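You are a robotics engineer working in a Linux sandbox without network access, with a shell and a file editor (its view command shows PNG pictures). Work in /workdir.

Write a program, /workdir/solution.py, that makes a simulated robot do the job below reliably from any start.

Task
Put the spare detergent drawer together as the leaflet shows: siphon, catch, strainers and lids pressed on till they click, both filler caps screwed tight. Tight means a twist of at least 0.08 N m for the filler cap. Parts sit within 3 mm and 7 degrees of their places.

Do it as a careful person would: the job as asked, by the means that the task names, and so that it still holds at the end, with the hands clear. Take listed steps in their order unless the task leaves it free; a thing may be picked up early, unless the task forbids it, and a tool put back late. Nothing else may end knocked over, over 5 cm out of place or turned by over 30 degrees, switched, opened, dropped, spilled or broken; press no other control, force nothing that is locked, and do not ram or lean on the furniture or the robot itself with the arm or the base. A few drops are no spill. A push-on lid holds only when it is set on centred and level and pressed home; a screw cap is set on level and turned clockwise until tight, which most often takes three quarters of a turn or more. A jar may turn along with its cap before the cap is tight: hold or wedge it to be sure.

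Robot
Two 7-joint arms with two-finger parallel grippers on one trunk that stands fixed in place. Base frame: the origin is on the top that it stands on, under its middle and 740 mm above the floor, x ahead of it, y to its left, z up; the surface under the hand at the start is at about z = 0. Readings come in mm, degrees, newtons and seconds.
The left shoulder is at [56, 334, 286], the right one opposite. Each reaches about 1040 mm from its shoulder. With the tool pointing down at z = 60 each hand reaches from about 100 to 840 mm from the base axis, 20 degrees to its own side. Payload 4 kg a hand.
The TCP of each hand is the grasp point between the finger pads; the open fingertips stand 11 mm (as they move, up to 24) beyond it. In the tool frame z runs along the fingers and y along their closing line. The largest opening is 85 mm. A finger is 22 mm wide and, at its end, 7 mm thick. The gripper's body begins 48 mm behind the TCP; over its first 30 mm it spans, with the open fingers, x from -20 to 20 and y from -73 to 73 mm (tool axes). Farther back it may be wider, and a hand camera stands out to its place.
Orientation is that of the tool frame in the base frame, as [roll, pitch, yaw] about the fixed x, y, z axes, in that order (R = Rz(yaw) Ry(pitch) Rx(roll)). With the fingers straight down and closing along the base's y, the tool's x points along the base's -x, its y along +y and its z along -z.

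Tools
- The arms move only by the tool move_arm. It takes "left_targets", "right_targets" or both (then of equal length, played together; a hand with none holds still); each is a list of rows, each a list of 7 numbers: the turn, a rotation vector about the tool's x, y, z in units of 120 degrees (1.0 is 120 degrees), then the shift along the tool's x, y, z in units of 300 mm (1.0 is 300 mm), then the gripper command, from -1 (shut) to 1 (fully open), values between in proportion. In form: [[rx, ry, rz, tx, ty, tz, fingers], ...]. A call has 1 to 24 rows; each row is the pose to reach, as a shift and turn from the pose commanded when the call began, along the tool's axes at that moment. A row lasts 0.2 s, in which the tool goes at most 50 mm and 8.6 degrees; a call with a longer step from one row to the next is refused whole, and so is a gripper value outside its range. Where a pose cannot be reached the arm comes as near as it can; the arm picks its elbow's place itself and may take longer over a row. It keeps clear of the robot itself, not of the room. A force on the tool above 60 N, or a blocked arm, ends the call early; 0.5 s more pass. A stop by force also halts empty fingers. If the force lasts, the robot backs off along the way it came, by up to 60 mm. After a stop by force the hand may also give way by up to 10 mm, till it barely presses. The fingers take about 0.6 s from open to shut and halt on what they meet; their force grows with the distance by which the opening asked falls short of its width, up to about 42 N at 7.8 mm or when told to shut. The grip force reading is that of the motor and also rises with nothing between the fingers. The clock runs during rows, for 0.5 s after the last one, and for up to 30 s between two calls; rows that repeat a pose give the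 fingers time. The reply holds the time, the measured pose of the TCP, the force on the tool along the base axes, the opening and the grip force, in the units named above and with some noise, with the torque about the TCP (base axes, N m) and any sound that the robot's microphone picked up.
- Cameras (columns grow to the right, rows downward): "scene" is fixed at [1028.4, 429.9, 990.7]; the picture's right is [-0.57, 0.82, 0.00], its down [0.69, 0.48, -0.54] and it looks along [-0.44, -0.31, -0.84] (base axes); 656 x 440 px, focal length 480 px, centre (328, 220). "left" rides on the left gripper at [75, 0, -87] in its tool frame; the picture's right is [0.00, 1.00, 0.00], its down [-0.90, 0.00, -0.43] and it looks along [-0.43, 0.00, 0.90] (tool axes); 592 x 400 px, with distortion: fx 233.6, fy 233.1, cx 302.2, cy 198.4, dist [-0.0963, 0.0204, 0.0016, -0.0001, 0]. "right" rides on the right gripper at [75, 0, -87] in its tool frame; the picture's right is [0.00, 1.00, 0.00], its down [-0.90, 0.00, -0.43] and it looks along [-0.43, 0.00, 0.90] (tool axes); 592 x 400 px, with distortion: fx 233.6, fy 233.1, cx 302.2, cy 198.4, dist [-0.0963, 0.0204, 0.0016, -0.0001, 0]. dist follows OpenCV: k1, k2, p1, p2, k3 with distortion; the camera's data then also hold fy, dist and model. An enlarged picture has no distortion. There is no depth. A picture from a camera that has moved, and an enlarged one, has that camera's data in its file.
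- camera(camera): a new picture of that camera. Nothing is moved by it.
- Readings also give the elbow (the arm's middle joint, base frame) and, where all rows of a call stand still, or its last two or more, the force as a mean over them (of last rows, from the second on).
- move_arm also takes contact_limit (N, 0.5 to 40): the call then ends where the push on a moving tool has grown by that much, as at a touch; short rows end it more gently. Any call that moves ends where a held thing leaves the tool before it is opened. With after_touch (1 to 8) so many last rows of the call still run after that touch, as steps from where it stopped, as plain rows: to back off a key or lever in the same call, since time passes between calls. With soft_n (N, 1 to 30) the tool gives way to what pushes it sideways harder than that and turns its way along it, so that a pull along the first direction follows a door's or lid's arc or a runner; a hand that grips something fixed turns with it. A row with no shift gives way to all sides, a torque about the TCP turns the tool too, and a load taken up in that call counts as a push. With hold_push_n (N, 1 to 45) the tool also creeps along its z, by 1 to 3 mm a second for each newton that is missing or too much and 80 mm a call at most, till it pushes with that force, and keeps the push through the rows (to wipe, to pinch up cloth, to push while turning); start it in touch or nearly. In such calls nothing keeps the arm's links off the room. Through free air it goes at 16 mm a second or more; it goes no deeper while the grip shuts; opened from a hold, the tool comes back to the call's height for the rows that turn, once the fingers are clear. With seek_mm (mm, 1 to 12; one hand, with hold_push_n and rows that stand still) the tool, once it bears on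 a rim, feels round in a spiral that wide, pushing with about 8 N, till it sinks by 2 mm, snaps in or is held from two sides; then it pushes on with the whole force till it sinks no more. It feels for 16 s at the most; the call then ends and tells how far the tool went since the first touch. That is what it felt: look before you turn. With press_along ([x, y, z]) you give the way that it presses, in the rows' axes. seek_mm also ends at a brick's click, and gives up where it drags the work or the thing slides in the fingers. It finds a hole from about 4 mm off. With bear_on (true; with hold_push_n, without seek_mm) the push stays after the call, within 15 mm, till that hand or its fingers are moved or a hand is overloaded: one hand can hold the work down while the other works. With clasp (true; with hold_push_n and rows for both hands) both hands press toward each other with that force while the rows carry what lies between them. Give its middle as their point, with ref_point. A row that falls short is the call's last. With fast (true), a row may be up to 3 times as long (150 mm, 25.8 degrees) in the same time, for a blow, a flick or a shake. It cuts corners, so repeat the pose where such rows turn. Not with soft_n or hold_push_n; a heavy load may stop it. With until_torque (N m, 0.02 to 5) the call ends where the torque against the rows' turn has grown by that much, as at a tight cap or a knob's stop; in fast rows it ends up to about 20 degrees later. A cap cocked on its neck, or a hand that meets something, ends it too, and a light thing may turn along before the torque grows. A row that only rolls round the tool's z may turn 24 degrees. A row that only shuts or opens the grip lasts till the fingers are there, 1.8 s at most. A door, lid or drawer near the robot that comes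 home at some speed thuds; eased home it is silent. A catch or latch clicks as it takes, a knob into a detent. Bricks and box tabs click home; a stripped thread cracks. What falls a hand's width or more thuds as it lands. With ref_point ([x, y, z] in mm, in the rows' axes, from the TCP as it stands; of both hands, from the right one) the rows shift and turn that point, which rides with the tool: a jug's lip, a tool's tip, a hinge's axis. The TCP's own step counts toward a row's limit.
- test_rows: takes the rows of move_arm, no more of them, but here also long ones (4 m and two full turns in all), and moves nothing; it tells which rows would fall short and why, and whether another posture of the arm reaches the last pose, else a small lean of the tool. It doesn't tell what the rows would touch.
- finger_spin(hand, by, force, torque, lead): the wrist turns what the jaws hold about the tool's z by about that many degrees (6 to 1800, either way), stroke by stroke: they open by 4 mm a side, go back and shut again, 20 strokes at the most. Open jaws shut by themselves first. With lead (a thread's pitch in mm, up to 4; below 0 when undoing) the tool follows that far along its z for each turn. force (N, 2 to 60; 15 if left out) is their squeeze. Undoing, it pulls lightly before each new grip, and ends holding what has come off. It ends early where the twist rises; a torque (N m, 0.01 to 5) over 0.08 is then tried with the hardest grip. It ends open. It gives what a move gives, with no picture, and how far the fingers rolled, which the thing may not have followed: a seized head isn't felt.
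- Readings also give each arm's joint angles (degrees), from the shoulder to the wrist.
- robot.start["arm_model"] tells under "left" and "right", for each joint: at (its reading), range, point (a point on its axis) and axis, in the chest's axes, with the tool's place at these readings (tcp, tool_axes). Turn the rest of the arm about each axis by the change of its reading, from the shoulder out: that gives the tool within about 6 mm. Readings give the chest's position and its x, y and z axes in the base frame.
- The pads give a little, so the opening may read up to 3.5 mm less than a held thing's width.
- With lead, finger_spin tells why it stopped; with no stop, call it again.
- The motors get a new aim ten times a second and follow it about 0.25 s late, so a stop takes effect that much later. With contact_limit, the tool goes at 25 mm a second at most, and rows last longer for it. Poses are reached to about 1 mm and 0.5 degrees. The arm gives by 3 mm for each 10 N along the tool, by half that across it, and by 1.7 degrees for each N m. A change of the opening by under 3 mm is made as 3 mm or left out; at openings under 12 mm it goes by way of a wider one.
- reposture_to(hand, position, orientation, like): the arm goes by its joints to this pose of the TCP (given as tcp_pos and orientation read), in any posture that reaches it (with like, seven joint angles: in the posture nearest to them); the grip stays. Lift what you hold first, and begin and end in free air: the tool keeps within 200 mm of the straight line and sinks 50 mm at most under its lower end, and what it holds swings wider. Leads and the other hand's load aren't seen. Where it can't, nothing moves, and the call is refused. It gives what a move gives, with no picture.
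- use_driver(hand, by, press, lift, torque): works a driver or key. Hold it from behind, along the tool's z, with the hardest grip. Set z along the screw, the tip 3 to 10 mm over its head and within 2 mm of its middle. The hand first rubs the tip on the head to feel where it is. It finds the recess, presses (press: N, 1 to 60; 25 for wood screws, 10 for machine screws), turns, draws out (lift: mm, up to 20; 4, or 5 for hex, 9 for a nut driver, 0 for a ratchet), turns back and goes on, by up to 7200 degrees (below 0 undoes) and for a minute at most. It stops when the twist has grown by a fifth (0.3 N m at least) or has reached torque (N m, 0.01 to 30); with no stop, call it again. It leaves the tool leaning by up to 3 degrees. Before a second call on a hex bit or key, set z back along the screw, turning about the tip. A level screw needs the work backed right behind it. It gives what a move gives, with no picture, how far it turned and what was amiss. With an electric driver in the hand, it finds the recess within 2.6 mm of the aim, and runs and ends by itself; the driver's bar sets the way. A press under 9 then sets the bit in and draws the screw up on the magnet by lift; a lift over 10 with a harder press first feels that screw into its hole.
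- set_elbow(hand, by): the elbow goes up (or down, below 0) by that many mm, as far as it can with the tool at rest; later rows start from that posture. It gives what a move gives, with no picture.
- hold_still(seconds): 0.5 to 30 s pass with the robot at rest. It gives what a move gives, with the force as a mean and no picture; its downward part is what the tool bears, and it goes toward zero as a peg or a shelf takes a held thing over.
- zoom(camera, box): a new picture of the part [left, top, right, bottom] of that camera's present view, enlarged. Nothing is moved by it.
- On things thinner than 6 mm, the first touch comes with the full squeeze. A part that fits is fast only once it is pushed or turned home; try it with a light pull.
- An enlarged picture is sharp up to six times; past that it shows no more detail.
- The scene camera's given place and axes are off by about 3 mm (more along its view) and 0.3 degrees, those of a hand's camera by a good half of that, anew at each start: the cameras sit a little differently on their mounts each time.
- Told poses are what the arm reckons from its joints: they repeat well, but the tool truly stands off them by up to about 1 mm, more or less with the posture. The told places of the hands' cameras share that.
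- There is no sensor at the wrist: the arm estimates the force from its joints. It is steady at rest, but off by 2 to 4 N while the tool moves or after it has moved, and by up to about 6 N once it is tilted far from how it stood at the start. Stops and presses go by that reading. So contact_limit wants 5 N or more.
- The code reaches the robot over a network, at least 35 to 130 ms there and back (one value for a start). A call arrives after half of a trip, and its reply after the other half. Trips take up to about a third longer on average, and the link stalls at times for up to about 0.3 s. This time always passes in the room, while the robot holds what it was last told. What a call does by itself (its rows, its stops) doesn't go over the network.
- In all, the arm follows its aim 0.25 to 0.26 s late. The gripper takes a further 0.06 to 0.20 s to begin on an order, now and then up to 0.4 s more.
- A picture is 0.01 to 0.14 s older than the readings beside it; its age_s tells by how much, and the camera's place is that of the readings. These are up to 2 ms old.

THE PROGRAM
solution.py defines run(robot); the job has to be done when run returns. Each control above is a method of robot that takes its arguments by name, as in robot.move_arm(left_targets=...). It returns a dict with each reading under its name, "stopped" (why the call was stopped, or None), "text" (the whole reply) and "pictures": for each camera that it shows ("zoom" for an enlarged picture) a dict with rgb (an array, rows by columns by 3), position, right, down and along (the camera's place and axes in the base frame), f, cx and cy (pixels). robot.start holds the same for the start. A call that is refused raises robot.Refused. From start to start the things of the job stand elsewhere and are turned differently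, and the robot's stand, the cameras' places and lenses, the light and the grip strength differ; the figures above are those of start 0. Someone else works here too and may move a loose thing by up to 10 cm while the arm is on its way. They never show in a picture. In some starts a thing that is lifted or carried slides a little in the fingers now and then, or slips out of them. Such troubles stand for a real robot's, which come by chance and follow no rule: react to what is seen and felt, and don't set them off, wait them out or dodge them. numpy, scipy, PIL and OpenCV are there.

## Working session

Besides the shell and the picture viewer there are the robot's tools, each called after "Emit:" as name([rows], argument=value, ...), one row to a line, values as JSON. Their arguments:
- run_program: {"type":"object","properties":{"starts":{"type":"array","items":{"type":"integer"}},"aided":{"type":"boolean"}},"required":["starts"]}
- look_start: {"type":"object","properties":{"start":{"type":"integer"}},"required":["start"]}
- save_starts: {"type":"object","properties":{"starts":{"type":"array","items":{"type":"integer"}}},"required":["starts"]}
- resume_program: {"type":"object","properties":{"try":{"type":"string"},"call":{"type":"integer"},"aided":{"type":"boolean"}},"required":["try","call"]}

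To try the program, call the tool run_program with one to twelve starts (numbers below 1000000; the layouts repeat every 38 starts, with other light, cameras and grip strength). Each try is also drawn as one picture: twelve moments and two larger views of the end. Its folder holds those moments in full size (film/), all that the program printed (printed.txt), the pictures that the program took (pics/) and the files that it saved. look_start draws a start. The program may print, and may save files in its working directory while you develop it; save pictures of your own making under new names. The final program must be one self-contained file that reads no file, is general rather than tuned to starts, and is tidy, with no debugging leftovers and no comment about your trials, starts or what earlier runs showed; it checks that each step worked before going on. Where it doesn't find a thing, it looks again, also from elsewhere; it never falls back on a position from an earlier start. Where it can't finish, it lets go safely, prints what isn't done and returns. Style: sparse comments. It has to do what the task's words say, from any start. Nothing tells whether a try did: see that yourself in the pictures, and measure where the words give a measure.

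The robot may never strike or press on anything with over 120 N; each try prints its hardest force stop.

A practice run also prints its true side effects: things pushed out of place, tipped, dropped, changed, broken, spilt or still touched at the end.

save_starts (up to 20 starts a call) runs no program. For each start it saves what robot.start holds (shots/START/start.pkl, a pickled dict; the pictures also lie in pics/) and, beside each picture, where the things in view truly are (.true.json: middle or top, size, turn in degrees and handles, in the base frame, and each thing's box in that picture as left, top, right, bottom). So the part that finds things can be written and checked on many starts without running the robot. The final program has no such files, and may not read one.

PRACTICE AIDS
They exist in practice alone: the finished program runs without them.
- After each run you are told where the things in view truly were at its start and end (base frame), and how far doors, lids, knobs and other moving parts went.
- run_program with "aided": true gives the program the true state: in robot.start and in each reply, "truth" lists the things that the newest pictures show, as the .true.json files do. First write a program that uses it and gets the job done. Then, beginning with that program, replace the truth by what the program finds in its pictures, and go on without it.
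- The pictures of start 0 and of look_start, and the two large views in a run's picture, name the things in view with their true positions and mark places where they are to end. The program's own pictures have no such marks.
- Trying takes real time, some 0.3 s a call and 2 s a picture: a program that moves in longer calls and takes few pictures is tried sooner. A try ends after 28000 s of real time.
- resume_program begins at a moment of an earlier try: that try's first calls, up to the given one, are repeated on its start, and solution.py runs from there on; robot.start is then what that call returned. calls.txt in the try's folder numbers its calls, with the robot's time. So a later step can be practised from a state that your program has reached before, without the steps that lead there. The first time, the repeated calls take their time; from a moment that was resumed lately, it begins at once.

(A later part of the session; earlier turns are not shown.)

```bash
cd /workdir; ./lg 036_start148 140 | sed -n '/take strainer/,$p' | grep -v "fit.* drawer" | awk '/cont=6/{c++; if(c%6!=1) next} {print}' | head -70
```

```text
 417.0 #364 take strainer of the detergent tank cost 15 left
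 425.1 scan left strainer of:+0.36 d=[-1.9 2.6 0 ] a=0
 429.2 fit88 low s=0.62 w=0.25 d=[ 0 -0.3 0 ]
 433.8 fit89 load strainer s=0.49 n=1.00 d=[0.2 0 0 ] r=[-0.2 0.9 0.1]
 433.8 fit90 load strainer s=0.49 n=1.00 d=[0.2 0 0 ] r=[-0.2 0.9 0.1]
 433.8 fit91 load strainer s=0.49 n=1.00 d=[0.2 0 0 ] r=[-0.2 0.9 0.1]
 433.8 #382 hand_over strainer of the detergent tank
 439.7 fit92 load strainer s=0.51 n=1.00 d=[0 -0.1 0.2] r=[0.7 -0.2 -0.4]
 439.7 fit93 load strainer s=0.52 n=1.00 d=[0.1 -0.1 0.4] r=[0.8 -0.2 -0.4]
 446.0 fit94 hand_over strainer s=0.62 n=1.00 d=[0.2 -1.2 0.9] r=[0.3 0 -0.1]
 447.1 fit95 hand_over strainer s=0.63 n=1.00 d=[-0.2 -0.1 0.1] r=[0.2 0 -0.1]
 452.4 fit96 load strainer s=0.46 n=1.00 d=[-0.5 -0.5 -0.5] r=[0.3 0 -0.1]
 452.4 fit97 load strainer s=0.48 n=1.00 d=[-0.4 0.3 -0.7] r=[0.1 0.1 -0.1]
 452.4 fit98 load strainer s=0.32 n=1.00 d=[1.4 2.6 1.5] r=[-25.8 8.7 13.3]
 452.4 #395 insert strainer of the detergent tank
 452.4 #395 make_way left
 460.8 fit99 load strainer s=0.55 n=1.00 d=[-0.1 -0.8 0 ] r=[0.4 0.2 0 ]
 460.8 fit100 load strainer s=0.55 n=1.00 d=[-0.1 -0.3 -0.9] r=[0.1 0.1 -0.1]
 464.5 TROUBLE the right hand did not arrive: out of reach
 464.5 #403 recover strainer of the detergent tank
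 466.8 #405 insert strainer of the detergent tank
 476.9 fit103 load strainer s=0.24 n=0.87 d=[0.1 -1.4 0 ] r=[-1.7 0 0 ]
 476.9 fit104 load strainer s=0.30 n=0.97 d=[0.2 -0.5 3 ] r=[-10.7 0.1 0 ]
 476.9 fit105 load strainer s=0.30 n=0.97 d=[0.2 -0.8 2.6] r=[-10.6 0 0 ]
 476.9 TROUBLE the strainer of the detergent tank does not sit in the fingers as it should
 476.9 #407 recover strainer of the detergent tank
 479.3 #409 set_down strainer of the detergent tank cost 16 right
 489.4 #412 cont=6 off [243.7 16.6 -12.2] F [ 0.5 2.8 -1.8] M [-0.29, 0.17, -0.01] o 17.6
 491.3 #414 take strainer of the detergent tank cost 4 right
 494.8 scan right strainer of:-0.29 d=[ -9.1 36.8 -15 ] a=90
 494.8 #425 take strainer of the detergent tank cost 17 right
 500.3 scan right strainer of:+0.45 d=[ 0.6 -0.2 0 ] a=0
 503.4 fit106 low s=0.60 w=0.35 d=[-0.4 0.4 0.2]
 508.0 fit107 load strainer s=0.59 n=0.86 d=[-0.3 0.7 -0.1] r=[0.2 0.1 -0.3]
 508.0 fit108 load strainer s=0.59 n=0.86 d=[-0.2 0.5 -0.3] r=[0.1 0.1 -0.4]
 508.0 #439 hand_over strainer of the detergent tank
 512.2 fit109 load strainer s=0.54 n=0.85 d=[0.4 0.6 0.5] r=[0.2 0.1 -0.3]
 512.2 fit110 load strainer s=0.54 n=0.86 d=[0.3 0.6 0.3] r=[0.2 0.3 -0.4]
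 522.1 fit111 hand_over strainer s=0.56 n=0.90 d=[0 2 -0.9] r=[-0.2 0.1 0 ]
 523.3 fit112 hand_over strainer s=0.57 n=0.89 d=[0.2 0.6 0.1] r=[-0.2 0 0.1]
 528.5 fit113 load strainer s=0.42 n=0.85 d=[0.2 -0.3 0.4] r=[-0.6 0.2 0.1]
 528.5 fit114 load strainer s=0.42 n=0.85 d=[0.1 -0.5 0.4] r=[-0.6 0.2 0.1]
 528.5 fit115 load strainer s=0.43 n=0.86 d=[-0.2 -1.7 0.4] r=[-0.1 0.1 0 ]
 528.5 #451 insert strainer of the detergent tank
 539.5 fit116 load strainer s=0.54 n=0.85 d=[-0.1 0.5 0.1] r=[0.8 0 0 ]
 539.5 fit117 load strainer s=0.57 n=0.86 d=[-0.1 1.3 -0.9] r=[0.3 0 0 ]
 543.2 #459 move_arm stopped in row 1 (left hand): the force on the tool passed its limit at 61 N (the readings are from after the 
 543.2 TROUBLE the left hand did not arrive: stopped in row 1 (left hand): the force on the tool passed its limit at 61 N (the readings are 
 543.2 #459 recover strainer of the detergent tank
 545.6 #461 insert strainer of the detergent tank
 553.1 fit120 load strainer s=0.16 n=0.85 d=[0.1 -0.5 0.1] r=[0.1 0.2 0 ]
 553.1 fit121 load strainer s=0.25 n=0.98 d=[-0.3 -0.3 7.2] r=[-20.6 -0.7 0.1]
 553.1 fit122 load strainer s=0.18 n=0.98 d=[0 -1.2 -2.3] r=[-18.1 -0.2 -0.1]
 553.1 TROUBLE the strainer of the detergent tank does not sit in the fingers as it should
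 553.1 #463 recover strainer of the detergent tank
 555.5 #465 set_down strainer of the detergent tank cost 18 left
 555.5 #465 make_way right
 570.7 #471 take strainer of the detergent tank cost 5 right
 570.7 #471 make_way left
 578.6 scan right strainer of:+0.23 d=[-0.2 -2.9 0 ] a=0
 582.0 fit123 low s=0.58 w=0.20 d=[-0.3 0 0.1]
 587.0 fit124 load strainer s=0.51 n=1.00 d=[0.1 0.4 0 ] r=[-0.2 -0.1 0 ]
 587.0 fit125 load strainer s=0.51 n=1.00 d=[-0.2 0.7 0.8] r=[-0.3 -0.5 -0.2]
 587.0 #488 insert strainer of the detergent tank
 590.7 fit126 load strainer s=0.56 n=1.00 d=[0.3 0.3 0 ] r=[-0.2 0 0 ]
 590.7 fit127 load strainer s=0.55 n=1.00 d=[0.2 0.3 0 ] r=[-0.2 -0.1 -0.1]
 594.6 #495 move_arm stopped in row 2 (right hand): the force on the tool passed its limit at 67 N (the readings are from after the 
 594.6 TROUBLE the right hand did not arrive: stopped in row 2 (right hand): the force on the tool passed its limit at 67 N (the readings ar
 594.6 #495 recover strainer of the detergent tank
 597.1 #497 insert strainer of the detergent tank
```

```bash
cd /workdir && ls && wc -l src/*.py && cat /tmp/fast/*.txt | grep -v "short\|^The drawer" | cut -c1-120 | tail -60
```

```text
dev
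fastall
lay.py
lg
meas.py
mont.py
ortho.py
pics
runs
shots
solution.py
src
start0
t1.py
t10.py
t11.py
t12.py
t13.py
t14.py
t15.py
t16.py
t17.py
t18.py
t19.py
t2.py
t20.py
t21.py
t22.py
t23.py
t24.py
t3.py
t4.py
t5.py
t6.py
t7.py
t8.py
t9.py
tr
v
   235 src/a_geometry.py
   279 src/b_parts.py
   191 src/c_vision.py
    87 src/d_arm.py
   152 src/e_hand.py
   316 src/f_plan.py
   120 src/g_search.py
   280 src/h_sight.py
   332 src/i_job.py
  1992 total
Stopped: neither hand can take the siphon cap where it lies.
Not done: siphon cap, detergent tank, softener tank, strainer of the detergent tank, strainer of the softener tank, dete
18 time 84 cpu 16 not in: ['siphon cap', 'detergent tank', 'softener tank', 'strainer of the detergent tank', 'strainer 
27 time 533 cpu 156 not in: []
Stopped: the right hand did not arrive: out of reach.
Not done: strainer of the detergent tank, strainer of the softener tank, detergent lid, softener lid, filler cap of the 
29 time 206 cpu 504 not in: ['strainer of the detergent tank', 'strainer of the softener tank', 'detergent lid', 'soften
3 time 455 cpu 75 not in: []
31 time 485 cpu 61 not in: []
Stopped: neither hand can take the detergent lid where it lies.
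Not done: detergent lid, softener lid, filler cap of the detergent lid, filler cap of the softener lid, drawer front.
37 time 274 cpu 49 not in: ['detergent lid', 'softener lid', 'filler cap of the detergent lid', 'filler cap of the softe
38 time 444 cpu 24 not in: []
39 time 460 cpu 83 not in: []
4 time 515 cpu 66 not in: []
40 time 462 cpu 49 not in: []
Stopped: neither hand can take the strainer of the detergent tank where it lies.
Not done: strainer of the detergent tank, strainer of the softener tank, detergent lid, softener lid, filler cap of the 
41 time 168 cpu 20 not in: ['strainer of the detergent tank', 'strainer of the softener tank', 'detergent lid', 'softene
42 time 483 cpu 61 not in: []
43 time 445 cpu 46 not in: []
44 time 444 cpu 70 not in: []
45 time 451 cpu 27 not in: []
46 time 435 cpu 27 not in: []
47 time 466 cpu 60 not in: []
48 time 426 cpu 27 not in: []
49 time 535 cpu 81 not in: []
5 time 434 cpu 101 not in: []
50 time 402 cpu 26 not in: []
51 time 552 cpu 170 not in: []
Stopped: the right hand did not arrive: out of reach.
Not done: powder flap, release catch, siphon cap, detergent tank, softener tank, strainer of the detergent tank, straine
52 time 164 cpu 15 not in: ['powder flap', 'release catch', 'siphon cap', 'detergent tank', 'softener tank', 'strainer o
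53 time 490 cpu 63 not in: []
Stopped: the left hand did not arrive: out of reach.
Not done: softener lid, filler cap of the detergent lid, filler cap of the softener lid, drawer front.
54 time 454 cpu 71 not in: ['softener lid', 'filler cap of the detergent lid', 'filler cap of the softener lid', 'drawer
55 time 452 cpu 31 not in: []
56 time 436 cpu 31 not in: []
57 time 478 cpu 27 not in: []
58 time 455 cpu 32 not in: []
59 time 450 cpu 33 not in: []
60 time 455 cpu 33 not in: []
61 time 422 cpu 27 not in: []
62 time 434 cpu 29 not in: []
63 time 473 cpu 33 not in: []
64 time 443 cpu 34 not in: []
65 time 486 cpu 130 not in: []
66 time 514 cpu 29 not in: []
67 time 496 cpu 58 not in: []
68 time 472 cpu 68 not in: []
69 time 461 cpu 58 not in: []
70 time 465 cpu 32 not in: []
Stopped: the right hand did not arrive: out of reach.
Not done: powder flap, release catch, siphon cap, detergent tank, softener tank, strainer of the detergent tank, straine
71 time 173 cpu 14 not in: ['powder flap', 'release catch', 'siphon cap', 'detergent tank', 'softener tank', 'strainer o
72 time 498 cpu 51 not in: []
73 time 483 cpu 69 not in: []
74 time 472 cpu 56 not in: []
75 time 481 cpu 25 not in: []
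```

```bash
cd /workdir && cat src/i_job.py
```

```text
# ---------------------------------------------------------------- the job

class Job(Sight):
    unslid = None  # where the drawer stood before it was slid

    def close_on(self, hand, part, width, sure=Z):
        """Grip a part whose place is known best along the tool's direction sure."""
        hand.grip(0)
        if not width - 4 < hand.opening < width + 2.5:
            closed = hand.opening
            hand.grip(max(closed, width) + 2 * PLAY)
            raise Trouble(f'the fingers closed to {closed:.0f} mm on the {part.name}')
        part.put(part.T, hand)
        hand.load, hand.held_width = part, hand.opening
        part.gripped, part.sure, part.mishaps = part.local, unit(sure * (1, 0, 1)), 0

    def let_go(self, hand, base=None):
        part, hand.load = hand.load, None
        if part.base is hand:
            part.put(part.T, base)
        hand.grip(hand.opening + 2 * PLAY)

    def free_height(self, hand, tool, top):
        """How far above a tool pose the hand and its load are still well clear of everything."""
        heights = np.arange(0, top, 3.0)
        boxes = hand.boxes().at(shifted(np.tile(tool, (len(heights), 1, 1)), heights[:, None] * Z))
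        near = (boxes.gap(self.room.obstacles()) < 6) | (lowest(boxes) < 10)
        return heights[near].max(initial=0) + 3

    def take(self, part, leg):
        """Pick a part up; if it lies otherwise than planned for, only note how it lies."""
        take, i = leg.take, leg.index
        hand, width, rise = take.hand, take.grasps.widths[i], take.rise[i]
        planned = part.T @ take.turn[i]

        def lying():
            turns = part.T @ part.kind.symmetries
            return turns[angle_between(turns, planned).argmin()]

        def tool(height=0.0):
            return shifted(lying() @ take.grasps.poses[i], height * Z)

        self.travel(hand, tool(rise), take.q[i], tool())
        hand.grip(width + 2 * PLAY)
        if part.base is None:
            self.scan(hand, hand.look(), [part])
        if not part.known or not hand.is_at(tool(rise), 10):
            return
        hand.move(tool(rise))
        hand.move(tool(self.free_height(hand, tool(), rise)), 20)
        found = self.identify(part, [hand.look(around(part.shape, part.T, 12))], part.T, 0.6)
        if found.worth < 0.15 and found.score < self.SHARP:
            raise Trouble(f'the {part.name} is no longer where it was')
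        part.put(found.T)
        hand.move(tool(hand.aim[2, 3] - tool()[2, 3]))
        hand.move(tool(), contact_limit=12)
        self.close_on(hand, part, width, hand.T[2, :3])
        self.rise(hand)
        self.check_load(hand)

    def hand_over(self, part, meeting):
        first, second = part.base, part.base.other

        def tool(distance):
            return part.T @ meeting.grasp @ pose(p=-distance * Z)

        self.travel(first, meeting.giving, meeting.first)
        self.check_load(first)
        self.travel(second, tool(70), meeting.second)
        second.grip(meeting.width + 2 * PLAY)
        start = second.aim
        try:
            for distance in (70, 28):
                if distance < 70:
                    second.move(tool(distance), 20)
                found = self.measure(part, [second.look(around(part.shape, part.T, 8))], spread(1.2, 0.7))
                if found.score < 0.35:
                    raise Trouble(f'the {second.name} hand does not see the {part.name}')
                part.put(found.T, first)
            second.move(tool(0), contact_limit=10)
            self.close_on(second, part, meeting.width)
        except Trouble:
            second.feel(start, 20)
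            raise
        self.let_go(first)
        first.move(first.aim @ pose(p=-70 * Z), 20)
        self.check_load(second)

    def set_down(self, part, leg):
        hand, give = part.base, leg.give

        def tool(height=0.0):
            return shifted(leg.target @ give.turn[0] @ inverse(part.local), height * Z)

        self.travel(hand, tool(give.rise[0]), give.q[0], tool())
        hand.move(tool(self.free_height(hand, tool(), give.rise[0]) + 10), 20)
        hand.feel(tool(-4), 3, contact_limit=6)
        self.let_go(hand)
        part.put(leg.target)
        self.rise(hand)

    def feel_in(self, hand, part, tool):
        """Dip the part at likely spots round its reckoned seat until it gets past the rim."""
        seat, ahead = part.home[:3, :3], hand.T[:3, 0] * (1, 1, 0)
        random = np.random.default_rng(0)
        guesses = random.normal(size=(900, 2)) * 0.7 + random.normal(size=(900, 1)) * 0.8 * (unit(ahead) @ seat)[:2]
        guesses = np.r_[[[0, 0]], guesses[:700], np.clip(2.2 * guesses[700:], -4.5, 4.5)]
        chances = np.ones(len(guesses))
        nearness = np.exp(-(((guesses[:, None] - guesses) / part.play) ** 2).sum(-1) / 2)
        for attempt in range(20):
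            spot = seat[:, :2] @ guesses[(nearness @ chances).argmax() if attempt else 0]
            hand.move(shifted(tool(part.entry + 2.5), spot), 6)
            hand.feel(shifted(tool(part.entry - 4), spot), 1.2, contact_limit=6)
            if part.offset[2] < part.entry - 3:
                return
            chances *= 1 - 0.95 * np.exp(-(((guesses - part.offset[:2]) / part.play) ** 4).sum(-1))
        raise Trouble(f'the {part.name} does not go into its place')

    def press(self, hand, clicks):
        """Push harder and harder until there is a click, making up for the arm's giving way sideways."""
        start, rest = hand.T[:3, 3], hand.force
        inward = (hand.arm.shoulder - start) * (1, 1, 0) / 750
        aside, per_newton = np.zeros(3), 0.2 * inward * (inward @ inward)
        for force in (12, 20, 28, 36, 45):
            if hand.clicks > clicks:
                break
            hand.push(force, aside=force * per_newton - aside)
            aside = force * per_newton
            per_newton = (aside + ((hand.force - rest) / 6 + start - hand.T[:3, 3]) * (1, 1, 0)) / force
        if hand.clicks <= clicks:
            hand.feel(shifted(hand.aim, -2.5 * Z), 0.5, 3)
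        hand.push(8, 4, aside=-0.75 * aside)
        return hand.clicks > clicks

    def press_on_top(self, hand, part, clicks):
        """Press a part that stands in its seat with the shut fingertips."""
        top = apply(part.home, part.shape.high * Z)
        self.rise(hand, top[2] + 20)
        hand.grip(0)
        tip = apply(hand.T, (-9 * np.clip(4 * hand.T[2, 0], -1, 1), 0, fingertip(0)))
        over = shifted(hand.T, top - tip)
        hand.move(shifted(over, 10 * Z), 10)
        hand.feel(shifted(over, -4 * Z), 2, contact_limit=6)
        return self.press(hand, clicks)

    def is_tight(self, hand):
        """Grip the cap, pin the drawer to the table through it and feel whether the cap resists turning."""
        hand.grip(0)
        hand.push(15, 5)
        start = hand.moment[2]
        for _ in range(6):
            hand.push(15, 3, 2)
            if hand.moment[2] - start > 0.35:
                break
        tight = hand.moment[2] - start > 0.35
        hand.push(1, 4)
        return tight

    def screw(self, hand, part):
        self.let_go(hand, part.parent)
        for _ in range(7):
            reply = hand.call('finger_spin', hand=hand.name, by=180, torque=0.06, lead=3)
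            hand.set_fingers(hand.opening)
            self.check_drawer(hand, part)
            if reply['stopped']:
                tight = self.is_tight(hand)
                hand.grip(hand.opening + 2 * PLAY)
                if tight:
                    return
        raise Trouble(f'the {part.name} does not get tight')

    def insert(self, part, give):
        """Put a held part in its place; if things stand otherwise than planned for, only note how."""
        hand, rise = part.base, give.rise[0]

        def tool(height=0.0):
            return shifted(part.home @ give.turn[0], height * Z) @ inverse(part.local)

        if part.joint == 'screw':
            sweep = hand.boxes().at(tool() @ part.kind.symmetries[::2]).flat()
            if sweep.gap(self.room.other_arm(hand, 20))[0] < 0:
                self.make_way(hand.other, sweep)
        self.travel(hand, tool(rise), give.q[0], tool())
        for close in (False, True):
            if close:
                hand.move(tool(rise))
                hand.move(tool(self.free_height(hand, tool(), rise)), 20)
            before = tool()
            self.check_load(hand)
            self.check_drawer(hand, part)
            if np.linalg.norm((tool() - before)[:3, 3]) > 12 or angle_between(tool(), before) > 8:
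                return self.rise(hand)
        clicks = hand.clicks
        self.feel_in(hand, part, tool)
        hand.feel(shifted(hand.aim, -(part.offset[2] + 1) * Z), 4, contact_limit=8)
        if part.joint == 'screw':
            self.screw(hand, part)
        elif part.joint == 'click':
            self.press(hand, clicks)
            self.let_go(hand, part.parent)
            part.put(part.home, part.parent)
            if hand.clicks <= clicks and not self.press_on_top(hand, part, clicks):
                raise Trouble(f'the {part.name} does not click')
        else:
            if part.offset[2] > 2:
                hand.push(12)
                hand.push(1, 5)
            if part.offset[2] > 3.5:
                raise Trouble(f'the {part.name} sticks on its way in')
            self.let_go(hand, part.parent)
        part.put(part.home, part.parent)
        part.fast = True
        self.rise(hand, 130)
        self.check_drawer(hand, part)
        if part.joint == 'loose':
            views = [hand.look(around(part.shape, part.T, 10))]
            if self.measure(part, views, spread((0.7, 0.7, 2), 1)).score < 0.2:
                part.forget()
                raise Trouble(f'the {part.name} has not stayed in its place')

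    def better_place(self, waiting):
        """A pose near the drawer's own at which the hands can reach the seats of some parts."""
        tray, now = self.tray, self.tray.T
        start = self.unslid = now if self.unslid is None else self.unslid
        built, drawer = self.built()
        seats = apply(inverse(now), [apply(part.home, part.shape.middle) for part in waiting])
        shoulders, choices = np.array([hand.arm.shoulder for hand in self.hands]), []
        for bearing, by, swing in itertools.product(range(0, 360, 20), (20, 38), range(-18, 19, 9)):
            twist = np.r_[by * turn(Z, bearing) @ X, np.radians(swing) * Z]
            way = np.array([twisted(start, share * twist, start[:3, 3]) for share in (0.5, 1)])
            room = np.linalg.norm((apply(way[1], seats)[:, None] - shoulders)[..., :2], axis=-1).min()
            choices.append((0.1 * by + 0.2 * abs(swing) - min(room, 258), way))
        obstacles = self.room.obstacles(*built)
        for _, way in sorted(choices, key=lambda choice: choice[0])[:60]:
            if drawer.boxes.at(way).gap(obstacles).min() > 2:
                tray.put(way[1])
                good = all(Planner(self.room, part).can_seat() for part in waiting)
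                tray.put(now)
                if good:
                    return way[1]
        raise Trouble(f'the place of the {waiting[0].name} is out of reach')

    def slide_drawer(self):
        """Slide the drawer a little by its flap, away from the arm that it stands too close to."""
        flap = self.parts[0]
        target = self.better_place([part for part in self.parts if not part.fast])
        take = min(Planner(self.room, flap).at_rest(flap.T), key=lambda offer: offer.cost.min())
        hand, i = take.hand, take.cost.argmin()
        if not flap.fast or not np.isfinite(take.cost[i]):
            raise Trouble('the drawer cannot be slid')

        def tool(height=0.0):
            return shifted(flap.T @ take.turn[i] @ take.grasps.poses[i], height * Z)

        self.travel(hand, tool(take.rise[i]), take.q[i], tool())
        hand.grip(take.grasps.widths[i] + 2 * PLAY)
        self.check_drawer(hand, flap)
        hand.move(tool(take.rise[i]))
        hand.move(tool(), contact_limit=12)
        hand.grip(0)
        self.tray.put(target)
        hand.feel(tool(), 3, contact_limit=20)
        hand.grip(take.grasps.widths[i] + 2 * PLAY)
        self.rise(hand, 130)
        self.check_drawer(hand, flap)

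    def recover(self, part):
        """After a step has gone wrong: see who still holds what, and get the hands clear."""
        part.mishaps += 1
        for hand in self.hands:
            with contextlib.suppress(Trouble):
                if hand.load:
                    hand.feel(hand.aim, stay=3)
            with contextlib.suppress(Trouble):
                self.rise(hand)

    def bring(self, part):
        """Take the steps that get a part into its place, and others where they fail."""
        failures = 0
        for _ in range(40):
            if part.fast:
                return
            try:
                if not part.known:
                    self.search([part], part.last_seen * (1, 1, 0), 130, (200, 330), 9)
                held, planner = part.base in self.hands, Planner(self.room, part, failures)
                if not held and not planner.can_seat():
                    self.slide_drawer()
                    continue
                leg = planner.next_leg(held and part.mishaps > 1)
                if not held:
                    self.take(part, leg)
                elif leg.meeting:
                    self.hand_over(part, leg.meeting)
                elif leg.target is not None:
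                    self.set_down(part, leg)
                else:
                    self.insert(part, leg.give)
            except Trouble:
                failures += 1
                if failures > 12:
                    raise
                self.recover(part)
        raise Trouble(f'the {part.name} does not get to its place')

    def withdraw(self):
        """Set down what is still held and get the hands clear."""
        for hand in self.hands:
            with contextlib.suppress(Trouble):
                leg = hand.load and Planner(self.room, hand.load).next_leg(by_table=True)
                if leg and leg.target is not None:
                    self.set_down(hand.load, leg)
            with contextlib.suppress(Trouble):
                if hand.load:
                    hand.feel(shifted(hand.aim, -lowest(hand.boxes().at(hand.T))[0] * Z), contact_limit=6)
                    self.let_go(hand)
                self.rise(hand, 130)


def run(robot):
    job = Job(robot)
    try:
        job.survey()
        for part in job.parts:
            job.bring(part)
    except Trouble as trouble:
        print(f'Stopped: {trouble}.')
    job.withdraw()
    undone = [part.name for part in job.parts if not part.fast]
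    print('Not done: ' + ', '.join(undone) + '.' if undone else 'The drawer is put together.')
```

```bash
cd /workdir && cat src/e_hand.py src/h_sight.py
```

```text
# ---------------------------------------------------------------- one hand of the robot

CAMERA = pose(np.c_[Y, turn(Y, -25.5) @ -X, turn(Y, -25.5) @ Z], (75, 0, -87))


class Trouble(Exception):
    """A step did not go as planned."""


class Refusal(Trouble):
    """The robot would not make a move."""


class Hand:
    def __init__(self, robot, name):
        start = robot.start
        self.robot, self.name, self.other = robot, name, None
        self.arm = Arm(start['arm_model'][name], pose(np.array(start['chest axes']).T, start['chest position']))
        self.lens = start['pictures'][name]
        self.mount, self.balance = np.eye(4), np.ones(3)
        self.load, self.held_width = None, 0.0
        self.fingers, self.clicks, self.calibrated = 1.0, 0, False
        self.missed = []  # poses that the hand has failed to reach
        self.read(start)
        self.aim = self.T

    def read(self, reply):
        angles, position, self.q, self.force, self.moment = (
            np.array(reply[f'{self.name}_{key}'], float)
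            for key in ('orientation', 'tcp_pos', 'joint angles', 'force', 'moment'))
        self.opening = float(reply[f'{self.name}_opening'])
        self.T = pose(Rotation.from_euler('xyz', angles, degrees=True).as_matrix(), position)

    def call(self, tool, aim=None, **arguments):
        """Run a tool of the robot and keep track of the pose that it is commanded to."""
        try:
            reply = getattr(self.robot, tool)(**arguments)
        except self.robot.Refused as refusal:
            raise Refusal(f'{tool} was refused: {refusal}')
        self.read(reply)
        self.other.read(reply)
        heard = str(reply.get('heard'))
        self.clicks += ('snap' in heard or 'click' in heard) - ('pop' in heard)
        self.aim = aim if aim is not None and not reply['stopped'] and self.is_at(aim, 1.5) else self.T
        self.check_hold()
        self.other.check_hold()
        return reply

    def check_hold(self):
        if self.load and self.opening < self.held_width - 5:
            part, self.load = self.load, None
            if part.base is self:
                part.forget()
            raise Trouble(f'the {part.name} has slipped from the {self.name} hand')

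    def is_at(self, T, slack):
        return np.linalg.norm(T[:3, 3] - self.T[:3, 3]) < slack and angle_between(T, self.T) < slack

    def rows(self, T, step=40.0, stay=0):
        change = inverse(self.aim) @ T
        swing = Rotation.from_matrix(change[:3, :3]).as_rotvec(degrees=True)
        count = int(max(np.linalg.norm(change[:3, 3]) / step, np.linalg.norm(swing) / 7)) + 1
        shares = np.minimum(np.arange(1, min(count + stay, 24) + 1) / min(count, 24), 1)
        return [[*map(float, share * np.r_[swing / 120, change[:3, 3] / 300]), self.fingers] for share in shares]

    def feel(self, T, step=40.0, stay=0, **options):
        """A straight move that may end early."""
        return self.call('move_arm', T, **{f'{self.name}_targets': self.rows(T, step, stay)}, **options)

    def move(self, T, step=40.0, **options):
        reply = self.feel(T, step, **options)
        if not reply['stopped'] and not self.is_at(T, 2):
            reply = self.feel(T, step, **options)
        self.expect(reply, T)

    def push(self, force, rows=7, roll=0.0, aside=0.0):
        """Press straight down with a force, perhaps rolling or shifting; the hand then still presses."""
        targets = self.rows(shifted(self.aim @ pose(turn(Z, roll)), aside), stay=rows - 1)
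        return self.call('move_arm', **{f'{self.name}_targets': targets},
                         hold_push_n=force, press_along=(-self.T[2, :3]).tolist())

    def expect(self, reply, T):
        if reply['stopped'] or not self.is_at(T, 4):
            self.missed.append(T)
            raise Trouble(f'the {self.name} hand did not arrive: {reply["stopped"] or "out of reach"}')

    def set_fingers(self, opening):
        self.fingers = float(np.clip(opening / 42.5 - 1, -1, 1))

    def grip(self, opening):
        self.set_fingers(opening)
        return self.feel(self.aim)

    def swing(self, goal, splits=5):
        """Go to a posture on a straight line in joint space, in pieces that the robot accepts."""
        shares = np.linspace(0, 1, 9)[:, None]
        path = self.q + shares * (goal - self.q)
        tools = self.arm.forward(path)[2]
        places = tools[:, :3, 3]
        bow = np.linalg.norm(places - places[0] - shares * (places[-1] - places[0]), axis=1).max()
        angles = Rotation.from_matrix(tools[-1, :3, :3]).as_euler('xyz', degrees=True)
        reply = None
        if bow < 150 and places[:, 2].min() > places[[0, -1], 2].min() - 30:
            with contextlib.suppress(Refusal):
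                reply = self.call('reposture_to', tools[-1], hand=self.name, position=places[-1].tolist(),
                                  orientation=angles.tolist(), like=goal.tolist())
        if reply:
            self.expect(reply, tools[-1])
        elif splits and np.abs(goal - self.q).max() > 15:
            self.swing(path[4], splits - 1)
            self.swing(goal, splits - 1)
        else:
            self.move(tools[-1])

    def boxes(self):
        """The gripper and its load, in the tool frame."""
        gripper = gripper_boxes(int(min(max(self.opening, 0), 85)))
        return gripper + self.load.shape.boxes.at(self.load.local, 2) if self.load else gripper

    def body(self, q):
        links, T = self.arm.links(q)
        return links + self.boxes().at(T)

    def blockers(self, q=None):
        """The shapes and poses of what the arm hides from a camera."""
        points, _, tools = self.arm.forward(self.q if q is None else q)
        T = self.T if q is None else tools[0]
        joints = [points[0, 1] * (1, 1, 0), *points[0, [1, 3, 5]], apply(T, -160 * Z)]
        limbs = [(limb_shape(round(np.linalg.norm(b - a), -1)), pose(aligned(Z, unit(b - a)), a))
                 for a, b in zip(joints, joints[1:])]
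        return [(finger_shape(int(np.clip(self.opening, 0, 85))), T)] + limbs

    def look(self, points=None):
        """A picture from the hand's camera, enlarged round some points or whole."""
        size = np.array(self.lens['rgb'].shape[1::-1], float)
        low, high = np.zeros(2), size
        if points is not None:
            local = apply(inverse(self.T @ CAMERA @ self.mount), points)
            flat = np.clip(local[:, :2] / np.maximum(local[:, 2:], 1), -1.4, 1.4)
            r2 = (flat ** 2).sum(1, keepdims=True)
            bent = flat * (1 + self.lens['dist'][0] * r2 + self.lens['dist'][1] * r2 ** 2)
            pixels = np.clip(bent * self.lens['f'] + (self.lens['cx'], self.lens['cy']), 0, size)
            half = size / 2 * max((np.ptp(pixels, axis=0) / size).max(), 1 / 6)
            middle = np.clip((pixels.min(0) + pixels.max(0)) / 2, half, size - half)
            low, high = middle - half, middle + half
        picture = self.robot.zoom(camera=self.name, box=np.r_[low, high].round(1).tolist())['pictures']['zoom']
        view = View(picture, self.mount, balance=self.balance)
        self.T = view.told @ inverse(CAMERA)
        view.blockers = self.blockers() + self.other.blockers()
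        return view


# ---------------------------------------------------------------- getting about

class Motion:
    def __init__(self, robot):
        self.robot = robot
        self.hands = left, right = Hand(robot, 'left'), Hand(robot, 'right')
        left.other, right.other = right, left
        self.leaflet, self.tray, self.block, self.parts = the_things()
        self.things = [self.tray, self.block] + self.parts
        self.room = Room(self.hands, self.leaflet, self.things)

    def rise(self, hand, height=TRAVEL):
        lift = height - lowest(hand.boxes().at(hand.T))[0]
        goal = shifted(hand.aim, lift * Z)
        if lift > 2 and (reply := hand.feel(goal))['stopped']:
            hand.expect(reply, goal)

    def travel(self, hand, T, q, then=None):
        """Go through free air to a tool pose; the other arm makes way for it and for the pose that follows."""
        room, q = self.room, hand.arm.follow(q, T, 6)[0]
        if np.abs(q - hand.q).max() < 6 and hand.is_at(T, 25):
            return hand.move(T)
        ends = q if then is None else np.r_[q, hand.arm.follow(q, then, 6)[0]]
        meeting = hand.other.load is not None
        free = meeting or hand.body(ends).gap(room.other_arm(hand, 25)).min() > 15
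        way = room.route(hand, q[0]) if free else None
        for entangled in (False, True):
            if way is None and entangled:
                self.make_way(hand, room.other_arm(hand, 0))
            if way is None and not meeting:
                self.make_way(hand.other, hand.body(np.r_[np.linspace(hand.q, q[0], 4)[1:3], ends]).flat())
            if way is None and (entangled or not meeting):
                way = room.route(hand, q[0])
        if way is None:
            hand.missed.append(T)
            raise Trouble(f'the {hand.name} hand has no free way')
        try:
            for posture in way:
                hand.swing(posture)
        except Trouble:
            hand.missed.append(T)
            raise

    def make_way(self, hand, avoid):
        for refuge in self.room.refuges(hand, avoid)[:5]:
            way = self.room.route(hand, refuge)
            if way is not None:
                for posture in way:
                    hand.swing(posture)
                return


# ---------------------------------------------------------------- finding and measuring

def levelled(T):
    return pose(turn(Z, np.degrees(np.arctan2(T[1, 0], T[0, 0]))), np.r_[T[:2, 3], 0])


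def around(shape, T, margin):
    return apply(T, shape.middle + CORNERS * ((shape.high - shape.low) / 2 + margin))


class Sight(Motion):
    LIKELY, SURE = 0.2, 0.4  # the worth of a sighting that counts, and of those that settle where a thing is
    SHARP = 0.48  # the score of edges that show a known thing even in a shadow

    def measure(self, thing, views, prior, start=None, **options):
        """Fit a thing's shape to some views, the other known things being in the way."""
        start = thing.T if start is None else start
        found = fit(thing.shape, start, views, prior, thing.kind.tint, self.room.screens([thing]), **options)
        if thing.kind.turns > 4:
            middle = apply(found.T, thing.shape.middle)
            R = aligned(start[:3, 2], found.T[:3, 2]) @ start[:3, :3]
            found.T = pose(R, middle - R @ thing.shape.middle)
        return found

    def identify(self, thing, views, start, doubt=1.3, **options):
        """Measure a thing that lies near a pose, and rate the result by edges and colour."""
        shift = doubt * probe_depth(thing.kind)
        prior = spread((shift, shift, 0.2), (0.2, 0.2, 50 * shift / thing.shape.reach))
        found = self.measure(thing, views, prior, start, **options)
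        found.worth = found.score * stands_out(thing.kind, found.T, views, self.room.screens([thing]))
        return found

    def calibrate(self, hand):
        """Find how the camera sits on its mount from where it sees the open finger pads."""
        pads = pad_shape(85)
        views = [hand.look(apply(hand.T, solid.points * (1.3, 1, 1) + 3 * s * Y))
                 for solid, s in zip(pads.solids, (1, -1))]
        links = Shape([block(30, (44 * s, 63 * s), (-50, -28)) for s in (1, -1)], step=20)
        for view in views:
            view.blockers = [(links, hand.T)]
        found = max((fit(pads, hand.T @ pose(p=(x, 0, z)), views, spread(1.5, 0.1))
                     for x in (-2, 2) for z in (-5, -2.5, 0, 2.5, 5)), key=lambda found: found.score)
        hand.calibrated = found.score > 0.7
        if hand.calibrated:
            hand.mount = inverse(views[0].told) @ hand.T @ inverse(found.T) @ views[0].T

    def overview(self):
        """Whole pictures from all three cameras."""
        height, width = self.robot.start['pictures']['scene']['rgb'].shape[:2]
        picture = self.robot.zoom(camera='scene', box=[0, 0, width, height])['pictures']['zoom']
        arms = [piece for hand in self.hands for piece in hand.blockers()]
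        scene = View(picture, blockers=arms, balance=table_balance(View(picture, blockers=arms)))
        return [hand.look() for hand in self.hands] + [scene]

    def find_large(self):
        views = self.overview()
        for thing in (self.leaflet, self.tray):
            if not thing.known:
                masks = [uncovered(view, self.room.screens()) for view in views]
                fits = [self.identify(thing, views, T, wobble=3.0) for T in sightings(thing.kind, views, masks, most=12)]
                best = max(fits, key=lambda found: found.worth, default=None)
                if best is None or best.worth < self.LIKELY:
                    return
                thing.put(best.T)
                thing.trust = 1.0
                self.room.take_in(thing)

    def scan(self, hand, whole, things, ways=1):
        """Find things in a hand's view, the large ones first; those that were known are found anew or lost."""
        close_up = functools.cache(lambda x, y, z, size: hand.look(np.array([x, y, z]) + CORNERS * (size, size, 20)))
        for group in ([t for t in things if t.shape.reach > 60], [t for t in things if t.shape.reach <= 60]):
            former = [(thing, thing.T, thing.trust) for thing in group if thing.known]
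            guesses = [(thing, twisted(T, np.r_[0, 0, 0, 0, 0, angle], thing.middle))
                       for thing, T, _ in former for angle in (0, np.pi)]
            for thing in group:
                thing.forget()
            mask = uncovered(whole, self.room.screens()) if group else None
            for kind, thing in {thing.kind: thing for thing in group}.items():
                guesses += [(thing, T) for T in sightings(kind, [whole], [mask], ways)]
            fits = []
            for thing, T in guesses:
                centre = np.round(apply(T, thing.shape.middle) / 20) * 20
                view = close_up(*centre, 50 if thing.shape.reach <= 60 else 110)
                fits.append((self.identify(thing, [view], T), thing.kind))
            for found, kind in sorted(fits, key=lambda pair: -pair[0].worth * pair[0].seen ** 0.5):
                thing = next((t for t in group if t.kind is kind and not t.known), None)
                overlap = -kind.shape.boxes.at(found.T).gap(self.room.obstacles(clutter=False))[0]
                before = sum(trust for old, T, trust in former if old.kind is kind
                             and np.linalg.norm(apply(T, kind.shape.middle) - apply(found.T, kind.shape.middle)) < 8)
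                if thing and overlap < 8 and (found.worth > self.LIKELY or before > self.SURE and found.score > self.SHARP):
                    thing.put(found.T)
                    thing.trust = before + found.worth
                    self.room.take_in(thing)

    def lookout(self, spots, weights, heights):
        """The free hand, tool pose and posture that bring most of some weighted spots into view."""
        room, random, choices = self.room, np.random.default_rng(int(weights.sum() * 1e3)), []
        for hand in (hand for hand in self.hands if hand.load is None):
            count = 400
            tools = np.tile(np.eye(4), (count, 1, 1))
            tools[:, :3, :3] = Rotation.from_euler('xyz', random.uniform((160, -20, 0), (200, 20, 360), (count, 3)),
                                                   degrees=True).as_matrix()
            tools[:, :2, 3] = spots[random.choice(len(spots), count, p=weights / weights.sum()), :2]
            tools[:, :3, 3] += np.c_[random.normal(0, 150, (count, 2)), random.uniform(*heights, count)]
            gripper = hand.boxes().at(tools)
            cost, q = room.postures(hand, tools)
            cost[np.minimum(gripper.gap(room.tall()), room.wall_gap(gripper, False)) < 18] = np.inf
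            view, screens = View(hand.lens), room.screens()
            for k in np.flatnonzero(cost < 4)[:25]:
                view.T, view.blockers = tools[k] @ CAMERA, hand.blockers(q[k])
                gain = weights @ self.in_sight(view, spots, screens)
                choices.append((gain / (8 + cost[k] + np.abs(q[k] - hand.q).max() / 25), hand, tools[k], q[k]))
        if not choices:
            raise Trouble('there is no place to look from')
        return max(choices, key=lambda choice: choice[0])[1:]

    def in_sight(self, view, spots, screens):
        """How well a view shows each spot, from 0 to 1."""
        seen = view.sees(spots, screens) & view.inside(view.project(spots)[0], 25)
        return seen * np.clip((SIGHT - np.linalg.norm(spots - view.eye, axis=1)) / 250, 0, 1)

    def search(self, wanted, centre, radius, heights, ways=1, views=()):
        """Look from one new place after another until the wanted things are found; returns the views."""
        spots, views = table_grid(40) + 10 * Z, list(views)
        weights = 1 / (1 + (np.linalg.norm(spots - centre, axis=1) / radius) ** 4)
        weights *= np.min([np.linalg.norm(spots - hand.arm.shoulder, axis=1) for hand in self.hands], 0) < 1050
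        for attempt in range(16):
            if all(thing.trust > self.SURE for thing in wanted):
                break
            screens = self.room.screens()
            unseen = weights * np.prod([1 - 0.8 * self.in_sight(view, spots, screens) for view in views], 0)
            unseen *= 1 if any(not thing.known for thing in wanted) else 0.01
            for thing in (t for t in wanted if t.known and t.trust <= self.SURE):
                unseen += 2 * (np.linalg.norm((spots - thing.middle)[:, :2], axis=1) < thing.shape.reach + 40)
            hand, T, q = self.lookout(spots, unseen * (1 + 1e-3 * attempt), heights)
            try:
                self.travel(hand, T, q)
            except Trouble:
                continue
            views.append(self.look_round(hand, ways if attempt < 8 else 9))
        if not all(thing.known for thing in wanted):
            raise Trouble('not found: ' + ', '.join(thing.name for thing in wanted if not thing.known))
        return views

    def look_round(self, hand, ways=1):
        if not hand.calibrated and hand.opening > 84:
            self.calibrate(hand)
        if not self.tray.known:
            self.find_large()
        view = hand.look()
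        if self.tray.known:
            doubtful = [t for t in self.things if t.known and t.trust <= self.SURE and t.base is None
                        and self.in_sight(view, around(t.shape, t.T, 0), self.room.screens([t])).mean() > 0.3]
            self.scan(hand, view, [t for t in self.things if not t.known] + doubtful, ways)
        return view

    def survey(self):
        """Find everything on the table."""
        for hand in self.hands:
            hand.set_fingers(85)
            hand.feel(shifted(hand.T, max(420 - hand.T[2, 3], 0) * Z))
            hand.balance = table_balance(hand.look())
        views = [self.look_round(hand) for hand in self.hands]
        centre = self.tray.middle if self.tray.known else np.mean([hand.T[:3, 3] for hand in self.hands], 0) * (1, 1, 0)
        for view in self.search([self.tray] + self.parts, centre, 450, (330, 440), views=views):
            self.note_clutter(view)
        for a, b in itertools.combinations(self.parts, 2):
            if a.kind is b.kind and (a.middle - b.middle) @ (a.home - b.home)[:3, 3] < 0:
                a.local, b.local = b.local, a.local

    def note_clutter(self, view):
        """Keep clear of whatever else is brightly coloured; wood and floor tiles are not."""
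        spots = table_grid(25) + 20 * Z
        spots = spots[self.in_sight(view, spots, ()) > 0]
        pixels = view.project(spots)[0]
        mask = cv2.erode(uncovered(view, self.room.screens()).astype(np.float32), np.ones((13, 13)))
        gaudy = (chroma(view.colours(pixels, 2.5))[1] > 0.25) & (sample(mask, pixels) > 0.5)
        gaudy &= balls(spots[:, None], 0).gap(self.room.obstacles(), 40.0) > 25
        if gaudy.any():
            self.room.clutter.append(balls(spots[gaudy], 24))

    def check_load(self, hand):
        """See how the held part sits in the fingers: as it was taken, unless it has clearly slid."""
        part, axes = hand.load, hand.T[:3, :3]
        views, start = [hand.look(around(part.shape, part.T, 10))], hand.T @ part.gripped
        firm = spread((1.2, 0.3, 0.15), (0.5, 1.2, 0.5), axes @ np.c_[np.cross(Y, part.sure), Y, part.sure])
        found = self.measure(part, views, firm, start)
        fall = unit(-Z + axes[:, 1] * axes[2, 1])
        for doubt, good in ((1, 0.85), (3, 0.5)):
            if found.score < good:
                prior = np.c_[spread((doubt, 0.3, doubt), (1, 8 * doubt, 1), axes), np.r_[4 * fall, 0, 0, 0]]
                slid = self.measure(part, views, prior, start)
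                if slid.score > found.score + 0.12:
                    found, part.gripped = slid, inverse(hand.T) @ slid.T
        if found.score < 0.3:
            raise Trouble(f'the {part.name} does not sit in the fingers as it should')
        part.put(found.T, hand)

    def built(self):
        """The things that make up the drawer so far, and their shape in the tray's frame."""
        built = [t for t in self.things if t.fast or t is self.tray]
        return built, Shape.joined([(t.shape, (inverse(self.tray.T) @ t.T)[:3, 3]) for t in built])

    def check_drawer(self, hand, part):
        """Measure the drawer as far as it is built, and then what the part goes on."""
        tray, parent, mouth = self.tray, part.parent, part.home[:3, 3] + part.entry * Z
        views = [hand.look(mouth + CORNERS * (size, size, 10)) for size in (110, 45)]
        built, drawer = self.built()
        screens, best = self.room.screens(built), Fit(tray.T)
        for shift, swing in ((1.5, 0.7), (8, 5)):
            prior = spread((shift, shift, 0.5), (0.15, 0.15, swing))
            found = fit(drawer, levelled(tray.T), views, prior, white if len(built) < 4 else None, screens)
            best = found if found.score > best.score + 0.05 else best
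            if best.score > 0.55:
                break
        if best.score < 0.35:
            views, prior = self.overview(), spread((12, 12, 0), (0, 0, 8))
            starts = [shifted(tray.T, step) for step in table_grid(35, (-105, 106), (-105, 106))]
            fits = [fit(drawer, levelled(T), views, prior, None, screens, wobble=3.0) for T in starts]
            tray.put(max(fits, key=lambda found: found.score).T)
            raise Trouble('the drawer is not where it was')
        tray.put(best.T)
        if parent is not tray:
            found = self.measure(parent, views, spread((0.5, 0.5, 0.1), (0, 0, 0.2)))
            if found.score > 0.5:
                tray.put(found.T @ inverse(parent.T) @ tray.T)
```

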